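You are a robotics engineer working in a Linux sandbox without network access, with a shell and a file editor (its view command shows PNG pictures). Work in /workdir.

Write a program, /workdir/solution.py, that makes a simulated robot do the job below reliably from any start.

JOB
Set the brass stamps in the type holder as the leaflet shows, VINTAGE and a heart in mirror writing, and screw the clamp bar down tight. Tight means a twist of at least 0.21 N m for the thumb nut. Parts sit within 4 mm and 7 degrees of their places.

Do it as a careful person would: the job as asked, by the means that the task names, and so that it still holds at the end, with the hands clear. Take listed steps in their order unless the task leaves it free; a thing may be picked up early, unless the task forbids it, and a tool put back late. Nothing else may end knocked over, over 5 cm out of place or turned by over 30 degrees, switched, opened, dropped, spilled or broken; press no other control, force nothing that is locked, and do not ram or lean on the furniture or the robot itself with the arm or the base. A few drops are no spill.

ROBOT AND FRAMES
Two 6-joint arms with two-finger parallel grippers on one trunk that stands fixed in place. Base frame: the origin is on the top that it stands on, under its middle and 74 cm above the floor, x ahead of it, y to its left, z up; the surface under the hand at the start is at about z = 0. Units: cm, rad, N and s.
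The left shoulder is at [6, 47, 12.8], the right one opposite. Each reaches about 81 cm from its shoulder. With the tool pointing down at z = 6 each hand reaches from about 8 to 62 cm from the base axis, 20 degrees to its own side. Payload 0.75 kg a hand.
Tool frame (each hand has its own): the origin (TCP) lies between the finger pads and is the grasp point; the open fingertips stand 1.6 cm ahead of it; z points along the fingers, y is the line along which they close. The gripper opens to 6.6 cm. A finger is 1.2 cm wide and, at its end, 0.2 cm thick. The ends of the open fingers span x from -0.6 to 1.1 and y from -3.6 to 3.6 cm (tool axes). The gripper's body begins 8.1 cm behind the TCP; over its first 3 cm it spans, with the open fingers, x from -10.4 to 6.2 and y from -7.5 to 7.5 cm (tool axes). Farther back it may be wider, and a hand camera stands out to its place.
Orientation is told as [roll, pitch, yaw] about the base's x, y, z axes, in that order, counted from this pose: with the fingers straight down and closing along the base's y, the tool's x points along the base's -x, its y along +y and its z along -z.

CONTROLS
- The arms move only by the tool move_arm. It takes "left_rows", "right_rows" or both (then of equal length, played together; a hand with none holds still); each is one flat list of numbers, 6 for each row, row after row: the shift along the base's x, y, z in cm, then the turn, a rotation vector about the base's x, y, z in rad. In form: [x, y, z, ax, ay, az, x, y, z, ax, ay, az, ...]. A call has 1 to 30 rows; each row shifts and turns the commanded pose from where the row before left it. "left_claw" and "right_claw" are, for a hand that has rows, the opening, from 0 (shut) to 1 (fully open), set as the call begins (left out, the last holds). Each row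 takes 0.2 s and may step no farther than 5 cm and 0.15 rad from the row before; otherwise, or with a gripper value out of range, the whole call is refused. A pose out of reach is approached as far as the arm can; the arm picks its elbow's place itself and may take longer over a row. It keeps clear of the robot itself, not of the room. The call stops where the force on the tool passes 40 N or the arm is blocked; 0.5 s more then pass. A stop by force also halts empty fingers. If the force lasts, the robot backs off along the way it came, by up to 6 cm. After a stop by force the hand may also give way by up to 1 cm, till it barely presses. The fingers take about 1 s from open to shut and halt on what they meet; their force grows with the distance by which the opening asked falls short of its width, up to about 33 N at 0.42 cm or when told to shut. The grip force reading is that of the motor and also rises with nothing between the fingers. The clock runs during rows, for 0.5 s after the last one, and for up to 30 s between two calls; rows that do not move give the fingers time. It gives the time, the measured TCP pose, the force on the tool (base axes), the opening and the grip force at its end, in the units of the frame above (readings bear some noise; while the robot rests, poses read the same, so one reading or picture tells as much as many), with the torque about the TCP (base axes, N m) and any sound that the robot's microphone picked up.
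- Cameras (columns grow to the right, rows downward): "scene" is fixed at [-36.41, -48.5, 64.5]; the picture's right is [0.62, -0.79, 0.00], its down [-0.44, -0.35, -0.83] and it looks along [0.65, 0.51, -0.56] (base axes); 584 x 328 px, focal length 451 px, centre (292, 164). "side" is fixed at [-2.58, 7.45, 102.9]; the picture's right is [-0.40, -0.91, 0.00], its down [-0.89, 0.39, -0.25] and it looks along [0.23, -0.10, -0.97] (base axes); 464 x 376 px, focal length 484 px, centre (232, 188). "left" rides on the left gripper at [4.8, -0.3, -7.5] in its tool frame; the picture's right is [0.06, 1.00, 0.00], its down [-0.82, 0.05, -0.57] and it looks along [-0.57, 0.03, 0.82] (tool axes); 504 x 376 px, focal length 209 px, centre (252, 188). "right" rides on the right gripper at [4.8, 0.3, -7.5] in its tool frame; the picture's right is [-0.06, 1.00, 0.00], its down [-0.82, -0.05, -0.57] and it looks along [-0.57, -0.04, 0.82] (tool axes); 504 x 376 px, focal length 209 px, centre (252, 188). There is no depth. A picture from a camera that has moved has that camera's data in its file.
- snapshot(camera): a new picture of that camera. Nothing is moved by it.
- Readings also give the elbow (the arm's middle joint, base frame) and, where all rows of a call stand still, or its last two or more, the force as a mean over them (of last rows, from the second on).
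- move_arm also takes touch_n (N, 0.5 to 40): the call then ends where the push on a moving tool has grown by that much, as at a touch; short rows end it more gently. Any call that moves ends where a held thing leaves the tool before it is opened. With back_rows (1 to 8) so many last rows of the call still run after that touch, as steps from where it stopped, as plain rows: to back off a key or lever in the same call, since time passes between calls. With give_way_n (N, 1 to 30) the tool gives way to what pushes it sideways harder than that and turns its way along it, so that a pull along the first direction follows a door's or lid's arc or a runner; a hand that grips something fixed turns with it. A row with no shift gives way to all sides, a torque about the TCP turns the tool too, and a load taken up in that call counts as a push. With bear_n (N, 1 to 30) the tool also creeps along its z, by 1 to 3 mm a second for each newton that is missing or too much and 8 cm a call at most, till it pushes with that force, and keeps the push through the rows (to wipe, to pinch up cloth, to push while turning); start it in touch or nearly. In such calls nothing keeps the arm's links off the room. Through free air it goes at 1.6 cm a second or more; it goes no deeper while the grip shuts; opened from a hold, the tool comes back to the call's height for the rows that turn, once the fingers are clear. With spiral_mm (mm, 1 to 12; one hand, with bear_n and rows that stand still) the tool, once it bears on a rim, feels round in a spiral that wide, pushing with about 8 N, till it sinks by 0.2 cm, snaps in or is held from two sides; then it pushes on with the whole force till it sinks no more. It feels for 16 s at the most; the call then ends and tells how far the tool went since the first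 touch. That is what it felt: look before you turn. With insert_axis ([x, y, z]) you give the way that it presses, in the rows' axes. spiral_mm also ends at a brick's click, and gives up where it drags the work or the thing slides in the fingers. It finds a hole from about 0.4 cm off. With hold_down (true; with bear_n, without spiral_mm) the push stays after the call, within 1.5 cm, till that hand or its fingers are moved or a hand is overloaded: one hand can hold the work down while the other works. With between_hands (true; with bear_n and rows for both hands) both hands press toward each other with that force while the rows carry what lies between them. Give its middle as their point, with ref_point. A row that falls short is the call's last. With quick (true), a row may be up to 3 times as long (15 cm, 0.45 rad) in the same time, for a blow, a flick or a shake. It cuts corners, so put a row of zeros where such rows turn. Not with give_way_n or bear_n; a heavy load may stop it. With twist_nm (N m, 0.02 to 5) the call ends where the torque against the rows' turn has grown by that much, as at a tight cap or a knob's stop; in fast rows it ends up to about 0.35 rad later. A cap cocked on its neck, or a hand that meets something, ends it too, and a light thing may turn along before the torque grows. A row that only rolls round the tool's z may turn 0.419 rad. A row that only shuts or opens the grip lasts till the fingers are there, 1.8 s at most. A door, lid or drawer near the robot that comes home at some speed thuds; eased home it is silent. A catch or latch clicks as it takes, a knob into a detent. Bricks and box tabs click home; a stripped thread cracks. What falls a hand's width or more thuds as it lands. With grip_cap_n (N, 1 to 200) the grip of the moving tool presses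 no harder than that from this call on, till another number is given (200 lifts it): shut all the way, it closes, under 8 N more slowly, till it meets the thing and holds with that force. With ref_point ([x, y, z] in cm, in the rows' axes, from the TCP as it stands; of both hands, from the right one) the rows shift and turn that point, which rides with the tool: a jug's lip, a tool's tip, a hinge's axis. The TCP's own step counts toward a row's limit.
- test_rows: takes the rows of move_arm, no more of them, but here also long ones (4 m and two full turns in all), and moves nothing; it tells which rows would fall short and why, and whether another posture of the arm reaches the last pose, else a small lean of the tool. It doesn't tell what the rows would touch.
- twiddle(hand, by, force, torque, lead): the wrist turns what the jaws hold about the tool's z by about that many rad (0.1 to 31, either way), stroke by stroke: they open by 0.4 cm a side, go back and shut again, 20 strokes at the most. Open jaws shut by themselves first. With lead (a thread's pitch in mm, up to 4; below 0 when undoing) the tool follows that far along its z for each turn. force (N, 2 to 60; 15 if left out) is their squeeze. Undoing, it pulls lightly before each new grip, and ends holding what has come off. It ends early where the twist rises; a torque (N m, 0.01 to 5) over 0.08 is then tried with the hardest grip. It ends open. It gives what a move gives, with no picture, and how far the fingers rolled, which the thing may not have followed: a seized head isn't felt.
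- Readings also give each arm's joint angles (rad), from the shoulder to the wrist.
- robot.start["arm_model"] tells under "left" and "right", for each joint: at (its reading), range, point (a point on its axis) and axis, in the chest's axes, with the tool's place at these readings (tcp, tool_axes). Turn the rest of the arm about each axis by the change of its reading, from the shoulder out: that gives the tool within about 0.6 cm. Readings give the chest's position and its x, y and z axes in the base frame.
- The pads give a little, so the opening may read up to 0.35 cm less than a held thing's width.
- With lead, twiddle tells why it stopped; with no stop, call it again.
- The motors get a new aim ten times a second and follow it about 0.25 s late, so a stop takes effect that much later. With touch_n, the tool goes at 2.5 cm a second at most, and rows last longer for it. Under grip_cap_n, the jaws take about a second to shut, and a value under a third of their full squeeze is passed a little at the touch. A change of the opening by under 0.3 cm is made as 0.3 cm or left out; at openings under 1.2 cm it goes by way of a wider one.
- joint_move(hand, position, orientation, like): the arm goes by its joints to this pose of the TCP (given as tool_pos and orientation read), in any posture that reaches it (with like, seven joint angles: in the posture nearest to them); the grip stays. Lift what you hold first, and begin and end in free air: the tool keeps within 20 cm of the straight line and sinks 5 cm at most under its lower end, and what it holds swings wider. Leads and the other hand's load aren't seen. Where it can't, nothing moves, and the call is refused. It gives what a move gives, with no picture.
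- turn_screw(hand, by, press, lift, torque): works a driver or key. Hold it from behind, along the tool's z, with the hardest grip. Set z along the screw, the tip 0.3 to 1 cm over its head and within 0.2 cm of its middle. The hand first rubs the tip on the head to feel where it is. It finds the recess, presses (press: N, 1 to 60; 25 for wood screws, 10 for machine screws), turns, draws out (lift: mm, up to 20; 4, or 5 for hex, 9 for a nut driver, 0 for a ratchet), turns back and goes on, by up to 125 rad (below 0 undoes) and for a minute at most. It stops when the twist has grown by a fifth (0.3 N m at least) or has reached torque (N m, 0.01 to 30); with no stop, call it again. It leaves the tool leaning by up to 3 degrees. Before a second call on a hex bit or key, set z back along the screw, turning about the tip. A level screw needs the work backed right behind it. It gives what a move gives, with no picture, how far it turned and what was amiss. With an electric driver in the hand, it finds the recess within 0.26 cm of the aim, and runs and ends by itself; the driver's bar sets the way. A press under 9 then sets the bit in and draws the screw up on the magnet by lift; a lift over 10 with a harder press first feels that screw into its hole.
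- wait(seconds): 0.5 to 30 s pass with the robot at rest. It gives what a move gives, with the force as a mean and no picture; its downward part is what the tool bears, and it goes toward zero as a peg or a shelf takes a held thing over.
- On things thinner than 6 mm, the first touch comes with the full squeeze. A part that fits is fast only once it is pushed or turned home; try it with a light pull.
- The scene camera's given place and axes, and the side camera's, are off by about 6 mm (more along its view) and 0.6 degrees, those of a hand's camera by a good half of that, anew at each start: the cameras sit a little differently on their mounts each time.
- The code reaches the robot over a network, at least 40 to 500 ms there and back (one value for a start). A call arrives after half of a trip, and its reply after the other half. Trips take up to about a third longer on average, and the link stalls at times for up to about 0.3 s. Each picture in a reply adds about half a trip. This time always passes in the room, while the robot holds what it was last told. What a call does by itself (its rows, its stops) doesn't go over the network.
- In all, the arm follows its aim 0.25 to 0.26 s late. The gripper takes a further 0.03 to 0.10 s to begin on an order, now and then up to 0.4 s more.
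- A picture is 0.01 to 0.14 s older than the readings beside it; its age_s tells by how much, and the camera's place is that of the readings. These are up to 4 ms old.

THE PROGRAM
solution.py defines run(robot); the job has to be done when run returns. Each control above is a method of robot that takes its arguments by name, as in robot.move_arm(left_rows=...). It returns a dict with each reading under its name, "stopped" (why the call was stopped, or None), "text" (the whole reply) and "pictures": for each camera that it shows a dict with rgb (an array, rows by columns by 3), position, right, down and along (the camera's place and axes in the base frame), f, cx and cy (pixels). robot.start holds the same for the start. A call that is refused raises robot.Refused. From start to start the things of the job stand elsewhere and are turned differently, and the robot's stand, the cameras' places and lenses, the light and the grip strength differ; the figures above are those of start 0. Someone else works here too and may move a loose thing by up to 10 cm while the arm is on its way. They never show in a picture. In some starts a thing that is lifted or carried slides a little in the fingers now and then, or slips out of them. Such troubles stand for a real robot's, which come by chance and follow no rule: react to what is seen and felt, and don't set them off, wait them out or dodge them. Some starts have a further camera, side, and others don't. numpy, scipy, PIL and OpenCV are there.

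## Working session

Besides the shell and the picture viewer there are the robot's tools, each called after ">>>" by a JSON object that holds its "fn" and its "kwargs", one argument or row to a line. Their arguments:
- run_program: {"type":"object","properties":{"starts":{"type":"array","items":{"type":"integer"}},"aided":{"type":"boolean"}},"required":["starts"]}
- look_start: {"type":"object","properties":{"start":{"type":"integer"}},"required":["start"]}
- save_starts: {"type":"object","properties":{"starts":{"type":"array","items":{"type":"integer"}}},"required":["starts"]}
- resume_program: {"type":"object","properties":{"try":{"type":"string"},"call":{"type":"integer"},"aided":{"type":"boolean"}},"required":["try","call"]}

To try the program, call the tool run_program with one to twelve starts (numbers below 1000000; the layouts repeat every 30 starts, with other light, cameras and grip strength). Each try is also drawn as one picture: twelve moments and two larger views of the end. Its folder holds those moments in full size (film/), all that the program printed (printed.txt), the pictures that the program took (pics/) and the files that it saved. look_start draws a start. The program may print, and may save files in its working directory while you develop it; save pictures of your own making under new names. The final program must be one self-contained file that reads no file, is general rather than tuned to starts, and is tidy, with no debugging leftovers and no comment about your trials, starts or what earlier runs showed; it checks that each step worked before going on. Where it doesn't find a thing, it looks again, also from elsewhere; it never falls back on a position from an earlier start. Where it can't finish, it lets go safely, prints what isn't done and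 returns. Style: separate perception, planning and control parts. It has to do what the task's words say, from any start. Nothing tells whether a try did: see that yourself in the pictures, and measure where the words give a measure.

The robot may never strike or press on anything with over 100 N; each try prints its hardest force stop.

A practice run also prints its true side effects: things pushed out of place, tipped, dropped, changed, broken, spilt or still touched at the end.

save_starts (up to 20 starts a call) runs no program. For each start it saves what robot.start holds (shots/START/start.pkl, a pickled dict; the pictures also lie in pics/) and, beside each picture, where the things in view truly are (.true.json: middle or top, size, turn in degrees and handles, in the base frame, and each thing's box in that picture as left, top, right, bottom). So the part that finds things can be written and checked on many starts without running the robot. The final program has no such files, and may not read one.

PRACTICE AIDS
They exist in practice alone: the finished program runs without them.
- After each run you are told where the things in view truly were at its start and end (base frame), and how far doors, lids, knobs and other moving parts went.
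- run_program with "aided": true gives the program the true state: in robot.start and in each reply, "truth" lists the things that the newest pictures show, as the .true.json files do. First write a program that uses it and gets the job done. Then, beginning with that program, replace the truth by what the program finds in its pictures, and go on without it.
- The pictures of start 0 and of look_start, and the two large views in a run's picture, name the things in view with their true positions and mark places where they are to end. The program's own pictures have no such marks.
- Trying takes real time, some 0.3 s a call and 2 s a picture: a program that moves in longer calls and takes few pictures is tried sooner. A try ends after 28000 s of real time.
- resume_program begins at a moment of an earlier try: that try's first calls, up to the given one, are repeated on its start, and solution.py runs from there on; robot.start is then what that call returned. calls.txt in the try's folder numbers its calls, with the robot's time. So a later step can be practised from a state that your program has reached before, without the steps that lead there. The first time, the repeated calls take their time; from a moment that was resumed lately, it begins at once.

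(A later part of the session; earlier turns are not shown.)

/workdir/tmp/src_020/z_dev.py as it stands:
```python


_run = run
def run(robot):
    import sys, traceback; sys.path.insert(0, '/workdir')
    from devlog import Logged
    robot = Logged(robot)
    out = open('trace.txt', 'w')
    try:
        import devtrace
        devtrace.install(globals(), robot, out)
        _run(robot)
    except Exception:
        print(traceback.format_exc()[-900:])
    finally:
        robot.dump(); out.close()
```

```bash
cd /workdir && wc -l src/*.py && cat build.sh && cat src/g_job.py
```

```text
   133 src/a_base.py
   111 src/b_control.py
   353 src/c_vision.py
   598 src/d_parts.py
   350 src/e_plan.py
    94 src/f_hand.py
   402 src/g_job.py
    21 src/x_ctl.py
    51 src/x_explore.py
   101 src/x_mech.py
    23 src/x_nut.py
    16 src/z_dev.py
  2253 total
cat src/a_base.py src/b_control.py src/c_vision.py src/d_parts.py src/e_plan.py src/f_hand.py src/g_job.py > core.py
[ "$1" = dev ] && cat core.py src/z_dev.py > solution.py
[ "$1" = final ] && cp core.py solution.py
true
# ----------------------------------------------------------------------------------------------
# The job
# ----------------------------------------------------------------------------------------------

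# Tool poses (x, y toward the hand's own side, z, pitch, yaw) from which a hand sees its half of the table.
SURVEY = [(16, 32, 18, 0, 0), (26, 34, 18, 0, 0), (28, 32, 18, -0.35, 0), (30, 32, 18, -0.65, 0),
          (30, 10, 18, -0.65, 0), (28, 12, 18, -0.35, 0), (25, 8, 18, 0, 0), (16, 11, 18, 0, 0),
          (24, 6, 15, 0, -1.5), (26, 20, 15, -0.3, -1.5), (24, 24, 15, 0, 1.5), (26, 8, 15, -0.2, 1.5)]
SURVEY_SHIFTS = [(0, 0, 0), (-1, 4, -2), (0, -4, -1)]
MOST_SETBACKS, MOST_MOVES, MOST_INSPECTIONS = 20, 70, 14
# Twists in N m. Each time the fingers have slipped on the nut, less margin over TIGHT is asked for.
SNUG, TIGHT = 0.1, 0.21
TWIST_AIMS = TIGHT + np.array([0.08, 0.06, 0.04, 0.03, 0.02, 0.02])


class Job:
    def __init__(self, robot):
        self.scene = Scene()
        self.hands = {side: Hand(robot, side, self.scene) for side in SIDE}
        self.hand, self.surveys, self.close_looks, self.moves = None, 0, 0, 0
        self.spot = None
        self.turned, self.tight = 0.0, False

    # Looking

    def use(self, side):
        """One hand works at a time, and the other waits at its side of the table."""
        if self.hand not in (None, self.hands[side]):
            self.hand.go_home()
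        self.hand = self.hands[side]
        return self.hand

    def calibrate(self):
        for hand in self.hands.values():
            hand.move(hand.home)
        for side, hand in self.hands.items():
            hand.move(tool_pose((32, 46 * SIDE[side], 10), 0, 0.35))
            views = []
            for opening in (FULL_OPENING, 3.6, 1.5):
                hand.grip(opening)
                views.append(hand.picture())
            self.scene.registration.mounts[side] = find_mount(side, views)
            hand.move(hand.home, opening=FULL_OPENING)

    def survey(self):
        """Look over the whole table, each time from somewhat other poses."""
        shift, views = SURVEY_SHIFTS[self.surveys % len(SURVEY_SHIFTS)], []
        self.surveys += 1
        for side in SIDE:
            hand = self.use(side)
            for x, y, z, pitch, yaw in SURVEY:
                tool = tool_pose(np.add((x, y, z), shift) * (1, SIDE[side], 1), 0, pitch, yaw * SIDE[side])
                hand.travel(tool, FULL_OPENING)
                views.append(hand.look())
        if not self.scene.register(views):
            raise Trouble('the board, the holder or the leaflet was not found')
        self.scene.recheck(views)
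        self.scene.identify(views)

    def close_views(self, point, count):
        """Pictures of a point from several sides, each time from somewhat other ones."""
        self.close_looks += 1
        side, poses = look_poses(point, obstacles(self.scene), count, self.hand.side, self.close_looks % (math.pi / 2))
        hand, views = self.use(side), []
        for tool in poses:
            hand.travel(tool, FULL_OPENING)
            views.append(hand.look())
            self.scene.track(views[-1])
        if views:
            hand.lift()
        return views

    def inspect(self, point):
        """Look at a place from several sides, and find out what lies there."""
        views = self.close_views(point, 4)
        if views:
            self.scene.recheck(views, point)
            self.scene.identify(views, point, close=True)

    def missing(self):
        return [name for name in ORDER if name not in self.scene.parts]

    def inspect_doubtful(self):
        """Look closely at all that has no name yet, and where the missing parts were last."""
        inspected = []
        while len(inspected) < MOST_INSPECTIONS:
            lost = [spot for name, spot in self.scene.last_seen.items() if name in self.missing()]
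            spots = [spot for spot in self.scene.unknown + lost
                     if all(np.linalg.norm((spot - other)[:2]) > 1.5 for other in inspected)]
            if not spots:
                break
            inspected.append(spots[0])
            self.inspect(spots[0])

    def take_stock(self):
        """Find all the parts: first where the work was last, then all over the table."""
        spot, self.spot = self.spot, None
        if spot is not None:
            self.inspect(spot)
        if spot is None or self.missing():
            self.survey()
            self.inspect_doubtful()

    def look_in_hand(self, hand):
        """Take a picture with a load. Returns whether it shows the holder in its place."""
        in_place = self.scene.track(hand.look())
        if not hand.load.in_sight or abs(hand.arm.width - hand.load.grasp.width) > 0.6:
            raise Trouble(f'{hand.load.name} has slipped in the fingers')
        return in_place

    def check(self, hand, name, frame, strict=False):
        """See that a part just let go has come to rest at this pose; if not, find out where it is."""
        self.scene.parts[name] = frame
        view = hand.look()
        self.scene.track(view)
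        if not (is_upright(frame) and self.scene.confirm(name, [view], strict)):
            self.scene.forget(name)
            self.inspect(frame[:3, 3])
        if name not in self.scene.parts:
            self.spot = None
            raise Trouble(f'{name} is not where it was put')

    # Moving parts

    def pick(self, hand, name, move):
        scene = self.scene
        scene.parts[name], self.spot = move.frame, move.frame[:3, 3]
        hand.travel(hovering(move.frame @ move.grasp.tool), move.opening)
        for tolerance in (0.3, 0.12):
            view = hand.look()
            scene.track(view)
            if not scene.confirm(name, [view]):
                scene.forget(name)
                raise Trouble(f'{name} is not where it was')
            tool = scene.parts[name] @ move.grasp.tool
            hand.settle(backed_off(tool, 2.6), tolerance)
        frame = scene.parts.pop(name)
        hand.move(tool, pace=1.5, free=False)
        if difference(hand.tool, tool)[:3] @ tool[:3, 2] > 0.5:
            raise Trouble(f'the fingers met something on the way to {name}')
        hand.settle(tool, 0.1)
        hand.grip(0)
        if abs(hand.arm.width - move.grasp.width + 0.1) > 0.25:
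            raise Trouble(f'{name} was not gripped as planned')
        hand.load = Load(name, inverse(hand.tool) @ frame, move.grasp)
        hand.lift()

    def put_down(self, hand, target):
        name, level = hand.load.name, target[2, 3] - height_of(hand.load.name, target)

        def tool(height):
            return shifted(target, height * Z) @ inverse(hand.load.frame)

        hand.travel(hovering(tool(0)))
        self.spot = target[:3, 3]
        self.look_in_hand(hand)
        hand.move(tool(1.2))
        self.look_in_hand(hand)
        hand.move(tool(0), free=False)
        # A part that touches down early at a second place too just sits lower in the fingers than it seemed to.
        if (hand.tool - tool(0))[2, 3] > 0.45 and not hand.load.touched_early:
            hand.load.touched_early = True
            self.scene.unknown.append(target[:3, 3])
            raise Trouble(f'something lies where {name} was to be put down')
        hand.release(1.2)
        self.check(hand, name, resting(name, target, level), strict=True)

    def unload(self, hand):
        """Put down what a hand still holds after a setback."""
        if hand.load:
            name, grasp = hand.load.name, Grasp(inverse(hand.load.frame), hand.load.grasp.width)
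            target = Planner(self.scene, name).place_for(hand.side, hand.tool @ hand.load.frame, grasp)
            if target is None:
                raise Trouble(f'there is no room to put {name} down')
            self.put_down(hand, target)
            self.spot = None

    def seat_tool(self, hand, seat, offset):
        """The tool pose that holds the load at an offset from a seat in the holder."""
        return self.scene.holder @ shifted(seat, offset) @ inverse(hand.load.frame)

    def offset_from(self, hand, seat):
        return (inverse(self.scene.holder) @ hand.tool @ hand.load.frame - seat)[:3, 3]

    def look_at_holder(self, hand):
        if not self.look_in_hand(hand):
            raise Trouble('the holder is not where it was')

    def come_over(self, hand, seat):
        hand.travel(hovering(self.seat_tool(hand, seat, 0 * Z)))
        self.spot = (self.scene.holder @ seat)[:3, 3]
        self.look_at_holder(hand)

    def line_up(self, hand, seat, offset):
        """Hold the load exactly at an offset from its seat, by a close look."""
        hand.settle(self.seat_tool(hand, seat, offset), 0.2)
        self.look_at_holder(hand)
        hand.settle(self.seat_tool(hand, seat, offset), 0.06)

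    def lower(self, hand, seat, offset):
        """Lower the load to an offset from its seat. False if it comes to stand on something higher."""
        hand.move(self.seat_tool(hand, seat, offset), free=False)
        return self.offset_from(hand, seat)[2] < offset[2] + 0.4

    def set_stamp(self, hand):
        """Lower a stamp between the rails a little behind its seat, and slide it up to the stamp before."""
        name, behind = hand.load.name, -0.45
        seat = SEATS[name]
        self.come_over(hand, seat)
        hand.move(self.seat_tool(hand, seat, (behind, 0, 2.8)))
        for across in (0, 0, 0.14, -0.14):
            self.line_up(hand, seat, (behind, across, 1.3))
            if self.lower(hand, seat, (behind, across, 0.05)):
                break
        else:
            raise Trouble(f'{name} does not go down between the rails')
        for push in (0.22, 0.4):
            hand.move(self.seat_tool(hand, seat, (push, across, 0.05)), free=False)
            if self.offset_from(hand, seat)[0] < push - 0.12:
                break
        hand.release(1.3)
        self.check(hand, name, self.scene.holder @ seat)

    def set_bar(self, hand):
        """Bring the bar's nose up to the heart just above the stud, then lower its hole over the stud."""
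        seat = SEATS['bar']
        self.come_over(hand, seat)
        above = STUD_TOP - FLOOR + 0.22
        hand.move(self.seat_tool(hand, seat, (-0.35, 0, 3.0)))
        hand.settle(self.seat_tool(hand, seat, (-0.35, 0, above)), 0.15)
        for along, across in ((-0.04, 0), (-0.04, 0), (-0.16, 0), (0.1, 0), (-0.04, 0.13), (-0.04, -0.13)):
            self.line_up(hand, seat, (along, across, above))
            if all(self.lower(hand, seat, (along, across, height)) for height in (1.0, 0.0)):
                break
        else:
            raise Trouble('the bar does not go down over the stud')
        hand.release(1.3)
        self.check(hand, 'bar', self.scene.holder @ seat)

    # The nut

    def nut_is_on(self):
        """Whether the nut is on its thread, so that pulling at it would lift the holder."""
        miss = (inverse(self.scene.holder) @ self.scene.parts['nut'] - SEATS['nut'])[:2, 3]
        return self.tight or (self.turned > 0 and np.linalg.norm(miss) < 0.8)

    def nut_height(self):
        """Height of the nut's middle in the holder, as far as it has been turned."""
        return max(STUD_TOP + 0.6 - self.turned * THREAD_PITCH / (2 * math.pi), SEATS['nut'][2, 3])

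    def stroke(self, hand, grasp_tool, roll, screwing=True):
        """Roll the wrist about the stud; when screwing, follow the nut down with a light push."""
        start, path = hand.q[5], []
        rolls = np.linspace(start, roll, 2 + int(abs(roll - start) / 0.13))
        for before, after in zip(rolls, rolls[1:]):
            self.turned += (after - before) * screwing
            height = self.nut_height() - 0.06 * screwing
            path.append(joint_angles(hand.side, nut_tool(hand.side, self.scene.holder, grasp_tool, height, after)))
        hand.follow(path, free=False)

    def set_nut(self, hand):
        """Set the nut level on the stud and give it its first turn."""
        scene, self.turned = self.scene, 0.0
        low, high = screwing_range(hand.side, self.seat_tool(hand, SEATS['nut'], 0 * Z), obstacles(scene))
        tool = nut_tool(hand.side, scene.holder, inverse(hand.load.frame), self.nut_height(), low)
        seat = inverse(scene.holder) @ tool @ hand.load.frame
        self.come_over(hand, seat)
        hand.move(self.seat_tool(hand, seat, 1.4 * Z))
        self.line_up(hand, seat, 0.4 * Z)
        hand.move(self.seat_tool(hand, seat, -0.2 * Z), free=False)
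        self.stroke(hand, inverse(hand.load.frame), high - 0.1)
        hand.release(1.1)
        self.check(hand, 'nut', scene.holder @ pose((STUD, 0, self.nut_height())))

    def screw_gently(self, hand, high, idle):
        """Turn the nut in small steps till the twist is high enough, the fingers slip or the stroke ends.

        Returns the highest mean twist of three steps. idle collects the torques read while the nut runs free.
        """
        start, twists, highest = hand.q[5], [0.0, 0.0], 0.0
        while hand.q[5] < high and highest < TWIST_AIMS[0]:
            torque = hand.arm.roll(0.035 if max(twists) > SNUG else 0.12)
            twists.append(torque - np.median(idle))
            highest = max(highest, np.mean(twists[-3:]))
            if max(twists) > SNUG:
                # That is far enough for slipping pads to pass a whole ridge of the knurl.
                high = min(high, hand.q[5] + 0.45)
            else:
                idle.append(torque)
        self.turned += hand.q[5] - start
        # Fingertips that have sunk to the bar may have felt that rather than the nut.
        above_bar = apply(inverse(self.scene.holder) @ hand.tool, FINGERTIP)[2] - FLOOR - 2 * HALF['bar'][2]
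        return highest if above_bar > 0.05 else 0.0

    def tighten(self):
        """Screw the nut down stroke by stroke, feeling for the twist as it nears the bar."""
        scene, grasp = self.scene, SPINNING_GRASP
        seated, boxes = scene.holder @ SEATS['nut'] @ grasp.tool, obstacles(scene, 'nut')
        ranges = {side: screwing_range(side, seated, boxes) for side in SIDE}
        merits = {side: np.ptp(ranges[side]) - strain(side, seated) + 0.5 * (side == self.hand.side) for side in SIDE}
        hand = self.use(max(merits, key=merits.get))
        (low, high), idle, self.spot = ranges[hand.side], [], seated[:3, 3]
        if high - low < 1:
            raise Trouble('there is no room to turn the nut')
        hand.travel(hovering(nut_tool(hand.side, scene.holder, grasp.tool, self.nut_height(), low)), 4.0)
        if not scene.track(hand.look()):
            self.spot = None
            raise Trouble('the holder is not where it was')
        tool = nut_tool(hand.side, scene.holder, grasp.tool, self.nut_height(), low)
        hand.settle(backed_off(tool, 1.6), 0.1)
        hand.settle(tool, 0.07)
        idle += [hand.arm.roll(0.05) for _ in range(3)]
        limit, aims = self.turned + 45, list(TWIST_AIMS)
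        while not self.tight:
            hand.grip(0)
            if abs(hand.arm.width - 2.85) > 0.3 or self.turned > limit or not aims:
                raise Trouble('the nut does not screw down')
            if self.turned < 23:
                self.stroke(hand, grasp.tool, min(high - 0.1, hand.q[5] + 24 - self.turned))
            if self.turned >= 23:
                twist = self.screw_gently(hand, high - 0.15, idle)
                if twist > SNUG:
                    self.tight = twist >= aims.pop(0)
                    grasp, high = FIRM_GRASP, low + 1
            if not self.tight:
                hand.grip(4.0)
                self.stroke(hand, grasp.tool, low, screwing=False)
                hand.settle(nut_tool(hand.side, scene.holder, grasp.tool, self.nut_height(), low), 0.07)
        hand.release(1.1)
        scene.parts['nut'] = scene.holder @ SEATS['nut']

    # The whole

    def review(self, names):
        """Look along the holder and make sure that these parts are seated."""
        views = [view for x in (11, 4, -4) for view in self.close_views(apply(self.scene.holder, (x, 0, 3)), 2)]
        self.spot = None
        for name in [name for name in names if not self.scene.confirm(name, views, strict=True)]:
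            if name in self.scene.parts:
                self.inspect(self.scene.parts[name][:3, 3])
        if not all(is_seated(self.scene, name) for name in names):
            raise Trouble('not seated: ' + ', '.join(name for name in names if not is_seated(self.scene, name)))

    def move_part(self, name, aside):
        move = Planner(self.scene, name).next_move(aside) or Planner(self.scene, name, least_room=-0.2).next_move(aside)
        if move is None:
            self.spot = self.scene.parts[name][:3, 3]
            self.scene.forget(name)
            raise Trouble(f'no way was found to grip {name}')
        hand = self.use(move.hand)
        self.pick(hand, name, move)
        if move.target is not None:
            self.put_down(hand, move.target)
        else:
            {'bar': self.set_bar, 'nut': self.set_nut}.get(name, self.set_stamp)(hand)

    def assemble(self):
        while self.moves < MOST_MOVES:
            if self.missing():
                raise Trouble('not found: ' + ', '.join(self.missing()))
            name, aside = next_part(self.scene)
            if name is None or self.nut_is_on():
                if not self.tight:
                    self.tighten()
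                return self.review(ORDER)
            if name == 'bar' and not aside:
                self.review(LINE)
            self.moves += 1
            self.move_part(name, aside)

    def work(self):
        for _ in range(MOST_SETBACKS):
            try:
                if self.hand:
                    self.hand.withdraw()
                    self.unload(self.hand)
                else:
                    self.calibrate()
                self.take_stock()
                return self.assemble()
            except Trouble as trouble:
                print('Setback:', trouble)

    def finish(self):
        """Put down what is held, take the hands away and tell how things stand."""
        for hand in self.hands.values():
            for step in (Hand.withdraw, self.unload, Hand.withdraw, self.unload, Hand.go_home):
                try:
                    step(hand)
                except Trouble as trouble:
                    print('Setback:', trouble)
        undone = [name + ' is not in its place' for name in ORDER if not is_seated(self.scene, name)]
        undone += [] if self.tight else ['the nut is not tight']
        print('Not done: ' + '; '.join(undone) if undone else 'Done: the line is set and the clamp is tight.')


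def run(robot):
    job = Job(robot)
    try:
        job.work()
    finally:
        job.finish()
```

```bash
cd /workdir && cat src/e_plan.py src/f_hand.py
```

```text
# ----------------------------------------------------------------------------------------------
# Planning: reach, clearance and paths
# ----------------------------------------------------------------------------------------------

JOINT_LOW = np.array([-2.9, -1.7, 0.56, -2.9, 0.25, -2.85])
JOINT_HIGH = np.array([2.9, 1.15, 2.95, 2.9, 2.08, 2.85])
TRAVEL_HEIGHT = 9.5


def box_surface(low, high, spacing):
    steps = [np.linspace(a, b, math.ceil((b - a) / spacing) + 1) for a, b in zip(low, high)]
    points = np.array(list(itertools.product(*steps)))
    return points[np.any((points == low) | (points == high), axis=1)]


def finger_points():
    depths = (0, 0.4, 0.8, 1.2, 1.7, 2.3, 3.0, 3.8, 4.6, 5.6, 6.6)
    return np.array([(x, y, 1.55 - depth) for depth in depths for y in (0.08 * depth, min(0.22 + 0.43 * depth, 2.6))
                     for x in np.linspace(-0.27 - 0.37 * depth, 0.83 + 0.21 * depth, 4)])


FINGER_POINTS = finger_points()
# Spheres (x, y, z, radius) that cover the gripper's body, its camera and the wrist.
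HAND_SPHERES = np.vstack([np.c_[points, np.full(len(points), 0.6)] for points in (
    box_surface((-10.0, -2.6, -13.5), (5.8, 2.6, -8.5), 1.8), box_surface((-3.1, -7.1, -11.5), (3.1, 7.1, -6.6), 1.8))]
    + [(4.8, 0, -8.3, 1.3), (0, 0, -16, 4.5), (0, 0, -20, 4.5)])


def box_distances(points, boxes):
    """Signed distance of each point to the nearest of the boxes (pose, half sizes)."""
    frames, halves = np.array([box[0] for box in boxes]), np.array([box[1] for box in boxes])

    def distances(places):
        local = frames[:, :3, :3].transpose(0, 2, 1) @ (places.T - frames[:, :3, 3:])
        beyond = np.abs(local) - halves[..., None]
        return np.sqrt((np.maximum(beyond, 0) ** 2).sum(1)) + np.minimum(beyond.max(1), 0)

    middle = points.mean(0, keepdims=True)
    rough = distances(middle)[:, 0]
    near = rough <= rough.min() + 2 * np.linalg.norm(points - middle, axis=1).max()
    frames, halves = frames[near], halves[near]
    return distances(points).min(0)


def clearance(tool, opening, boxes, load=None):
    """Least distance from the hand, and the points it carries, to the boxes."""
    fingers = np.vstack(both_fingers(FINGER_POINTS, opening) + ([] if load is None else [load]))
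    body = box_distances(apply(tool, HAND_SPHERES[:, :3]), boxes) - HAND_SPHERES[:, 3]
    return min(box_distances(apply(tool, fingers), boxes).min(), body.min() - 0.4)


def reachable(hand, tool):
    q = joint_angles(hand, tool)
    return bool(np.all((q > JOINT_LOW) & (q < JOINT_HIGH)))


def backed_off(tool, distance):
    return shifted(tool, -distance * tool[:3, 2])


def hovering(tool):
    """The pose above a grasp from which the hand looks at it and travels."""
    hover = backed_off(tool, 4.0)
    return shifted(hover, max(1.0, TRAVEL_HEIGHT - hover[2, 3]) * Z)


def route(hand, start, goal, opening, boxes, load=None):
    """A path of joint angles between two raised poses, by way of the room near the robot if need be."""
    def drawn_back(q):
        tool = forward(hand, q)
        return joint_angles(hand, tool_pose((min(tool[0, 3], 26), tool[1, 3], max(tool[2, 3], 13)),
                                            yaw=yaw_of(tool @ np.diag([-1, 1, -1, 1]))))

    best = (-np.inf, None)
    for stops in ([], [drawn_back(start)], [drawn_back(goal)], [drawn_back(start), drawn_back(goal)]):
        corners = [start] + stops + [goal]
        path = [q for a, b in zip(corners, corners[1:]) for q in joint_path(hand, a, b)]
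        room = [clearance(forward(hand, q), opening, boxes, load) for q in [start] + path]
        if min(room) > min(0.8, room[0] - 0.1, room[-1] - 0.1):
            return path
        best = max(best, (min(room), path), key=lambda entry: entry[0])
    return best[1]


def obstacles(scene, without=None):
    """Boxes (pose, half sizes) round all that the hand must keep clear of."""
    def box(frame, low, high):
        return frame @ pose(np.add(low, high) / 2), np.subtract(high, low) / 2

    boxes = [box(np.eye(4), (-50, -99, -9), (99, 99, 0)), box(scene.board, (*-BOARD_HALF, -9), (*BOARD_HALF, 0)),
             box(scene.holder, (STUD - 0.4, -0.4, 0), (STUD + 0.4, 0.4, STUD_TOP)),
             box(scene.leaflet, (-0.9, -LEAFLET_HALF_WIDTH - 0.6, -9),
                 (14, LEAFLET_HALF_WIDTH + 0.6, LEAFLET_HEIGHT + 1))]
    boxes += [box(scene.holder, *corners) for corners in HOLDER_BOXES]
    for yaw in np.arange(4) * math.pi / 4:
        boxes += [box(flat_pose(0, 0, 0, yaw), (-5.2, -2.2, 0), (5.2, 2.2, 16))]
        boxes += [box(flat_pose(*shoulder(hand)[:2], 0, yaw), (-10, -4, 0), (10, 4, 18)) for hand in SIDE]
    return (boxes + [(frame, HALF[name]) for name, frame in scene.parts.items() if name != without]
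            + [(pose(spot), np.array([1.3, 1.3, 1.6])) for spot in scene.unknown])


def strain(hand, tool):
    """Grows where the arm is stretched or the hand leans."""
    elbow = joint_angles(hand, tool)[2]
    return 4 * max(0.0, 1.05 - elbow) + 8 * max(0.0, 0.75 - elbow) + 2 * (1 + tool[2, 2])


def look_poses(point, boxes, count, hand, first_yaw):
    """A hand, if it can be the given one, and poses from which it sees a point closely from different sides."""
    options = []
    for side in SIDE:
        poses = []
        for yaw, pitch in itertools.product(first_yaw + np.arange(-4, 4) * math.pi / 4, (0, -0.3, 0.25, -0.55)):
            turn = tool_pose((0, 0, 0), 0, pitch, yaw)[:3, :3]
            tool = pose(point - turn @ (-3.6, 0, 5.6), turn)
            tool[2, 3] = max(tool[2, 3], 7.0)
            if reachable(side, tool) and reachable(side, hovering(tool)) and clearance(tool, FULL_OPENING, boxes) > 0.8:
                poses += [] if poses and poses[-1][0] == yaw else [(yaw, tool)]
        chosen = [poses[int(k * len(poses) / min(count, len(poses)))][1] for k in range(min(count, len(poses)))]
        chosen.sort(key=lambda tool: joint_angles(side, tool)[5])
        options.append((len(poses) + 0.5 * (side == hand), side, chosen))
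    return max(options, key=lambda option: option[0])[1:]


# ----------------------------------------------------------------------------------------------
# Planning: grasps, and the way of each part to its seat
# ----------------------------------------------------------------------------------------------

LINE = ('V', 'I', 'N', 'T', 'A', 'G', 'E', 'heart')
ORDER = LINE + ('bar', 'nut')
STUD, STUD_TOP, THREAD_PITCH = -5.5, 2.98, 0.125
SEATS = {name: pose((STOP_FACE - sum(STAMP_WIDTHS[other] for other in LINE[:k]) - HALF[name][0], 0, FLOOR + 1.15))
         for k, name in enumerate(LINE)}
SEATS.update(bar=pose((STUD - BAR_HOLE, 0, FLOOR + 0.5)), nut=pose((STUD, 0, FLOOR + 1.6)))

# A grasp is the tool's pose in the part's frame, and the width that it spans.
Grasp = collections.namedtuple('Grasp', 'tool width')
# The hand takes the part at `frame`, to its seat or, if there is a target, to that pose on the table.
Move = collections.namedtuple('Move', 'cost hand frame grasp opening target')


def grasp_of(name, tip, closing, approach):
    """The grasp with the middle of the fingertips at tip."""
    turn = np.array([np.cross(closing, approach), closing, approach]).T
    width = 3.0 if name == 'nut' and abs(closing[2]) < 0.5 else 2 * np.abs(closing) @ HALF[name]
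    return Grasp(pose(tip - turn @ FINGERTIP, turn), width)


# For long strokes the nut lies on the wrist's axis. In the middle of the pads it takes more twist.
SPINNING_GRASP, FIRM_GRASP = (grasp_of('nut', (x, 0, -0.2), Y, -Z) for x in (-FINGERTIP[0], 0))


def twins(name, frame):
    """The poses of a part that look just like this one."""
    count = {'nut': 24, 'I': 2, 'N': 2}.get(name, 1)
    return [frame @ flat_pose(0, 0, 0, 2 * math.pi * k / count) for k in range(count)]


def setting_grasps(name):
    """Grasps with which a part goes into the holder: above the rails, and clear of the stamp before."""
    if name == 'nut':
        return [grasp_of(name, (-FINGERTIP[0], 0, z), Y, -Z) for z in (-0.33, -0.2)]
    if name == 'bar':
        tips = [(x, 0, z) for x in (-0.5, -2.0, 0.6) for z in (-0.28, -0.1)]
    else:
        tips = [(min(0, HALF[name][0] - 0.95), 0, 0.1)]
    return [grasp_of(name, tip, closing, -Z) for tip in tips for closing in (Y, -Y)]


def carrying_grasps(name, frame):
    """Grasps across a part as it lies, with the hand leaning more or less."""
    closings = [rot(yaw * Z) @ Y for yaw in np.arange(12) * math.pi / 6] if name == 'nut' else [Y, -Y]
    closings += [X, -X] if name in STAMP_WIDTHS else [Z, -Z]
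    depths, grasps = (0.3, -0.1) if name in STAMP_WIDTHS else (0.3, 0.15), []
    for closing in closings:
        if abs(frame[2, :3] @ closing) < 0.7:
            down = unit(closing * (frame[2, :3] @ closing) - frame[2, :3])
            approaches = [rot(closing * lean) @ down for lean in np.radians(np.arange(-50, 51, 10))]
            grasps += [grasp_of(name, depth * approach, closing, approach)
                       for approach in approaches for depth in depths]
    return grasps


def is_seated(scene, name):
    """Whether a part is known to be in its place in the holder; the nut may be at any height on the stud."""
    if name not in scene.parts:
        return False
    misses = [difference(SEATS[name], inverse(scene.holder) @ twin) for twin in twins(name, scene.parts[name])]
    limits = (0.35, 0.35, 0.9, 0.15, 0.15, 0.15) if name == 'nut' else (0.35, 0.3, 0.3, 0.1, 0.1, 0.11)
    return any(np.all(np.abs(miss) < limits) for miss in misses)


def next_part(scene):
    """The part to be moved next, and whether only to get it out of the way. None once all are seated."""
    open_parts = list(itertools.dropwhile(lambda name: is_seated(scene, name), ORDER))
    if not open_parts:
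        return None, False
    in_the_way = [name for name, frame in scene.parts.items() if (name in open_parts[1:] or name not in ORDER)
                  and inside(scene.holder, frame[:3, 3], (STUD - 3, -3), (STOP_FACE + 1, 3))]
    if in_the_way:
        return max(in_the_way, key=lambda name: scene.parts[name][2, 3]), True
    return open_parts[0], False


def nut_tool(hand, holder, grasp_tool, height, roll):
    """The tool pose that holds the nut on the stud's axis at a height, with the wrist at this roll."""
    def turned(angle):
        return holder @ flat_pose(STUD, 0, height, angle) @ grasp_tool
    return turned(joint_angles(hand, turned(0))[5] - roll)


def screwing_range(hand, tool, boxes):
    """The longest stretch of the wrist's roll over which the hand is free, with the tool in this place."""
    def is_free(roll):
        rolled = forward(hand, [*joint_angles(hand, tool)[:5], roll])
        return reachable(hand, rolled) and clearance(backed_off(rolled, 0.6), 4.0, boxes) > 0.3

    stretches = [list(rolls) for free, rolls in itertools.groupby(np.linspace(-2.75, 2.75, 23), is_free) if free]
    return max(((rolls[0], rolls[-1]) for rolls in stretches), key=np.ptp, default=(0, 0))


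class Planner:
    """Finds the next move of one part: to its seat, or else to a place from where it takes the fewest moves."""

    def __init__(self, scene, name, least_room=0.1):
        self.scene, self.name, self.least_room = scene, name, least_room
        self.boxes = obstacles(scene, name)
        self.spots, self.ways = self.free_spots(), {}
        self.seat_costs = [{hand: self.seat_cost(hand, grasp) for hand in SIDE} for grasp in setting_grasps(name)]

    def free_spots(self):
        """Roomy places on the mat or the table, with a cost for each; some that both hands reach are among them."""
        places = grid_of(np.arange(13, 42, 1.0), np.arange(-40, 41, 1.0), 0.0).reshape(-1, 3)
        places[:, 2] = self.scene.ground(places)
        to_edge = np.abs((np.abs(apply(inverse(self.scene.board), places)[:, :2]) - BOARD_HALF).max(1))
        room = np.minimum(box_distances(places + 1.1 * Z, self.boxes[2:]), to_edge + 1.5) - HALF[self.name].max()
        costs = 0.5 * np.maximum(5 - room, 0) + 0.3 * (places[:, 2] == 0) + 0.02 * np.abs(places[:, 0] - 25)
        costs[room <= 1.5] = np.inf
        spots = []
        for limit in (7, 7, 7, 7, 14, 14, 40, 40, 40, 40):
            near = np.where(np.abs(places[:, 1]) <= limit, costs + 0.02 * np.abs(places[:, 1]), np.inf)
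            if near.min() < np.inf:
                spots.append((near.min(), places[near.argmin()]))
                costs[np.linalg.norm(places - spots[-1][1], axis=1) < (4 if limit < 40 else 12)] = np.inf
        return spots

    def access(self, hand, tool, width):
        """Cost and finger opening for taking or leaving a part at this tool pose; the cost is inf where it can't be."""
        if tool[2, 2] < -0.55 and reachable(hand, tool) and reachable(hand, hovering(tool)):
            best, shut_room = (np.inf, None), clearance(tool, width, self.boxes)
            for gap, cost in ((0.9, 0.0), (0.45, 0.3)):
                room = shut_room
                for at in (tool, backed_off(tool, 1.3), backed_off(tool, 3), hovering(tool)):
                    if room > self.least_room:
                        room = min(room, clearance(at, width + 2 * gap, self.boxes))
                if room > self.least_room:
                    best = min(best, (cost + 3 * max(0.0, 0.4 - room) + strain(hand, tool), width + 2 * gap))
            return best
        return np.inf, None

    def seat_cost(self, hand, grasp):
        tool = self.scene.holder @ SEATS[self.name] @ grasp.tool
        if self.name == 'nut':
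            stroke = np.ptp(screwing_range(hand, tool, self.boxes))
            return 0.3 * (5.5 - stroke) + 2 * strain(hand, tool) if stroke > 1.5 else np.inf
        free = (reachable(hand, tool) and reachable(hand, hovering(tool))
                and clearance(backed_off(tool, 1.2), 3.4, self.boxes) > 0.2)
        return 2 * strain(hand, tool) if free else np.inf

    def direct(self, frame, enough=-1.0):
        """The best move from this pose straight to the seat, or the first that is good enough."""
        best = Move(np.inf, None, None, None, None, None)
        for rank, (grasp, seat_costs) in enumerate(zip(setting_grasps(self.name), self.seat_costs)):
            for twin, hand in itertools.product(twins(self.name, frame), SIDE):
                if seat_costs[hand] < best.cost and best.cost > enough:
                    cost, opening = self.access(hand, twin @ grasp.tool, grasp.width)
                    cost += seat_costs[hand] + 0.04 * rank + 0.03 * abs(joint_angles(hand, twin @ grasp.tool)[5])
                    best = min(best, Move(cost, hand, twin, grasp, opening, None), key=lambda move: move.cost)
        return best if best.hand else None

    def targets(self, frame, stood_up):
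        """Poses in which to leave the part: (cost, pose at release, pose once it has settled)."""
        upper = upper_axis(frame)
        uppers = [Z] if stood_up else [X, -X, Y, -Y] if upper[2] < 0 else [upper]
        for upper, (cost, spot), step in itertools.product(uppers, self.spots, range(12)):
            turn, yaw = righting(frame[:3, :3] @ upper), rot(step * math.pi / 6 * Z)
            settled = touching(self.name, pose(spot, yaw @ rot(turn) @ frame[:3, :3]), spot[2])
            # A part that is let go a little short of level falls into place by itself.
            for short in (0, 0.2) if self.name in STAMP_WIDTHS else (0, 0.25, 0.95):
                if short == 0 or short < np.linalg.norm(turn) - 0.1:
                    released = pose(spot, yaw @ rot(turn - short * unit(turn)) @ frame[:3, :3])
                    yield cost + 2 * short, touching(self.name, released, spot[2]), settled

    def way(self, frame, moves):
        """The first of at most so many moves from a pose to the seat."""
        key = (moves, *frame.round(1).ravel())
        if key not in self.ways:
            self.ways[key] = self.direct(frame, 1.5) if moves == 1 else self.relay(frame, self.picks(frame), moves)
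        return self.ways[key]

    def picks(self, frame):
        found = [(*self.access(hand, frame @ grasp.tool, grasp.width), hand, grasp, depth)
                 for hand in SIDE for depth, grasp in zip(itertools.cycle((0, 0.3)), carrying_grasps(self.name, frame))]
        return [Move(cost + shallow, hand, frame, grasp, opening, None)
                for cost, opening, hand, grasp, shallow in found if cost < np.inf]

    def relay(self, frame, picks, moves):
        """The best of the picks, with a target from which the remaining moves, if any, lead to the seat."""
        targets = [*self.targets(frame, True), *([] if moves == 2 else self.targets(frame, False))]
        options = [(pick.cost + cost + 2 * (1 + released[2, :3] @ pick.grasp.tool[:3, 2]), pick, released, settled)
                   for pick in picks for cost, released, settled in targets
                   if released[2, :3] @ pick.grasp.tool[:3, 2] < -0.55]
        best, left = Move(np.inf, None, None, None, None, None), 12
        for least, pick, released, settled in sorted(options, key=lambda option: option[0]):
            if least > best.cost or not left:
                break
            tool = released @ pick.grasp.tool
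            cost = self.access(pick.hand, tool, pick.grasp.width)[0]
            onward = cost < np.inf and (pick if moves == 1 else self.way(settled, moves - 1))
            if onward:
                turning = abs(joint_angles(pick.hand, tool)[5] - joint_angles(pick.hand, frame @ pick.grasp.tool)[5])
                cost += least - 2 * (1 + tool[2, 2]) + 0.05 * turning + 0.5 * onward.cost
                best, left = min(best, pick._replace(cost=cost, target=released), key=lambda move: move.cost), left - 1
        return best if best.hand else None

    def place_for(self, hand, frame, grasp):
        """A pose in which to leave the part that a hand holds: level if that can be, else as it sits in the fingers."""
        move = self.relay(frame, [Move(0.0, hand, frame, grasp, None, None)], 1)
        if move:
            return move.target
        for height, (_, spot), yaw in itertools.product((0, 0.4, 0.8, 1.5), self.spots, (0, -1, 1)):
            turn = tool_pose(spot, yaw=yaw)[:3, :3] @ grasp.tool[:3, :3].T
            target = touching(self.name, pose(spot, turn), spot[2] + height)
            if self.access(hand, target @ grasp.tool, grasp.width)[0] < np.inf:
                return target
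        return None

    def next_move(self, aside=False):
        frame = self.scene.parts[self.name]
        if aside:
            return self.relay(frame, self.picks(frame), 1)
        move, picks = self.direct(frame), None
        for moves in (2, 3, 4):
            if move is None or move.cost > 2.5 and moves == 2:
                picks = self.picks(frame) if picks is None else picks
                other = self.relay(frame, picks, moves)
                move = other if move is None or other and other.cost + 1.5 < move.cost else move
        return move


# ----------------------------------------------------------------------------------------------
# Control: an arm guided by its camera
# ----------------------------------------------------------------------------------------------

class Hand:
    """An arm with its camera and its load, moved to true poses in the scene."""

    def __init__(self, robot, side, scene):
        self.robot, self.side, self.scene = robot, side, scene
        self.arm, self.load, self.shut = Arm(robot, side), None, False
        self.home = tool_pose((26, 46 * SIDE[side], 20))

    @property
    def offsets(self):
        return self.scene.registration.offsets(self.side)

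    @property
    def q(self):
        return self.arm.q + self.offsets

    @property
    def tool(self):
        return forward(self.side, self.q)

    def follow(self, path, **options):
        stopped = self.arm.follow([q - self.offsets for q in path], **options)
        if stopped:
            raise Trouble(f'the {self.side} arm was stopped: {stopped}')

    def move(self, tool, **options):
        """Go straight to a pose."""
        self.follow(joint_path(self.side, self.q, joint_angles(self.side, tool)), **options)

    def travel(self, tool, opening=None):
        """Go to a raised pose, round whatever is in the way."""
        if self.scene.leaflet is None:
            return self.move(tool, opening=opening)
        self.follow(route(self.side, self.q, joint_angles(self.side, tool), max(opening or 0, self.arm.width),
                          obstacles(self.scene), self.load and self.load.corners()), opening=opening)

    def go_home(self):
        self.travel(self.home)

    def settle(self, tool, tolerance):
        """Go to a pose nearby, and correct until the tool is there; the height may be less exact."""
        for _ in range(6):
            miss = difference(self.tool, tool)
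            if np.linalg.norm(miss[:3] * (1, 1, 0.5)) < tolerance and np.linalg.norm(miss[3:]) < 0.02:
                break
            self.move(tool)

    def grip(self, opening):
        self.arm.grip(opening)
        self.shut = opening == 0

    def release(self, gap):
        """Open the fingers by this much and back off."""
        self.grip(self.arm.width + gap)
        self.load = None
        back = joint_angles(self.side, backed_off(self.tool, 2.5))
        self.follow([back] + joint_path(self.side, back, joint_angles(self.side, hovering(self.tool))))

    def lift(self):
        """Go straight up to the height for travel."""
        self.move(shifted(self.tool, max(1.0, TRAVEL_HEIGHT - self.tool[2, 3]) * Z), free=False)

    def withdraw(self):
        """Get clear of the work after a setback, keeping only a load that is still held."""
        if self.load:
            self.grip(0)
            if abs(self.arm.width - self.load.grasp.width) > 0.6:
                self.load = None
        if self.tool[2, 3] > TRAVEL_HEIGHT - 1:
            return
        if self.load:
            self.lift()
        else:
            self.release(1.2 if self.shut else 0.0)

    def picture(self):
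        return View(self.robot.snapshot(camera=self.side)['pictures'][self.side], self.side, self.arm.q, self.arm.width)

    def look(self):
        """A picture of the room, placed by the arm's readings. It also tells how the load sits."""
        view, registration = self.picture(), self.scene.registration
        view.mask_fingers(registration.mounts[self.side])
        view.rgb *= self.scene.gains.get(self.side, 1)
        if self.load:
            self.load.in_sight = self.load.follow(view)
            view.blank(view.free, self.load.corners(0.15), 2)
        registration.place(view)
        return view
```

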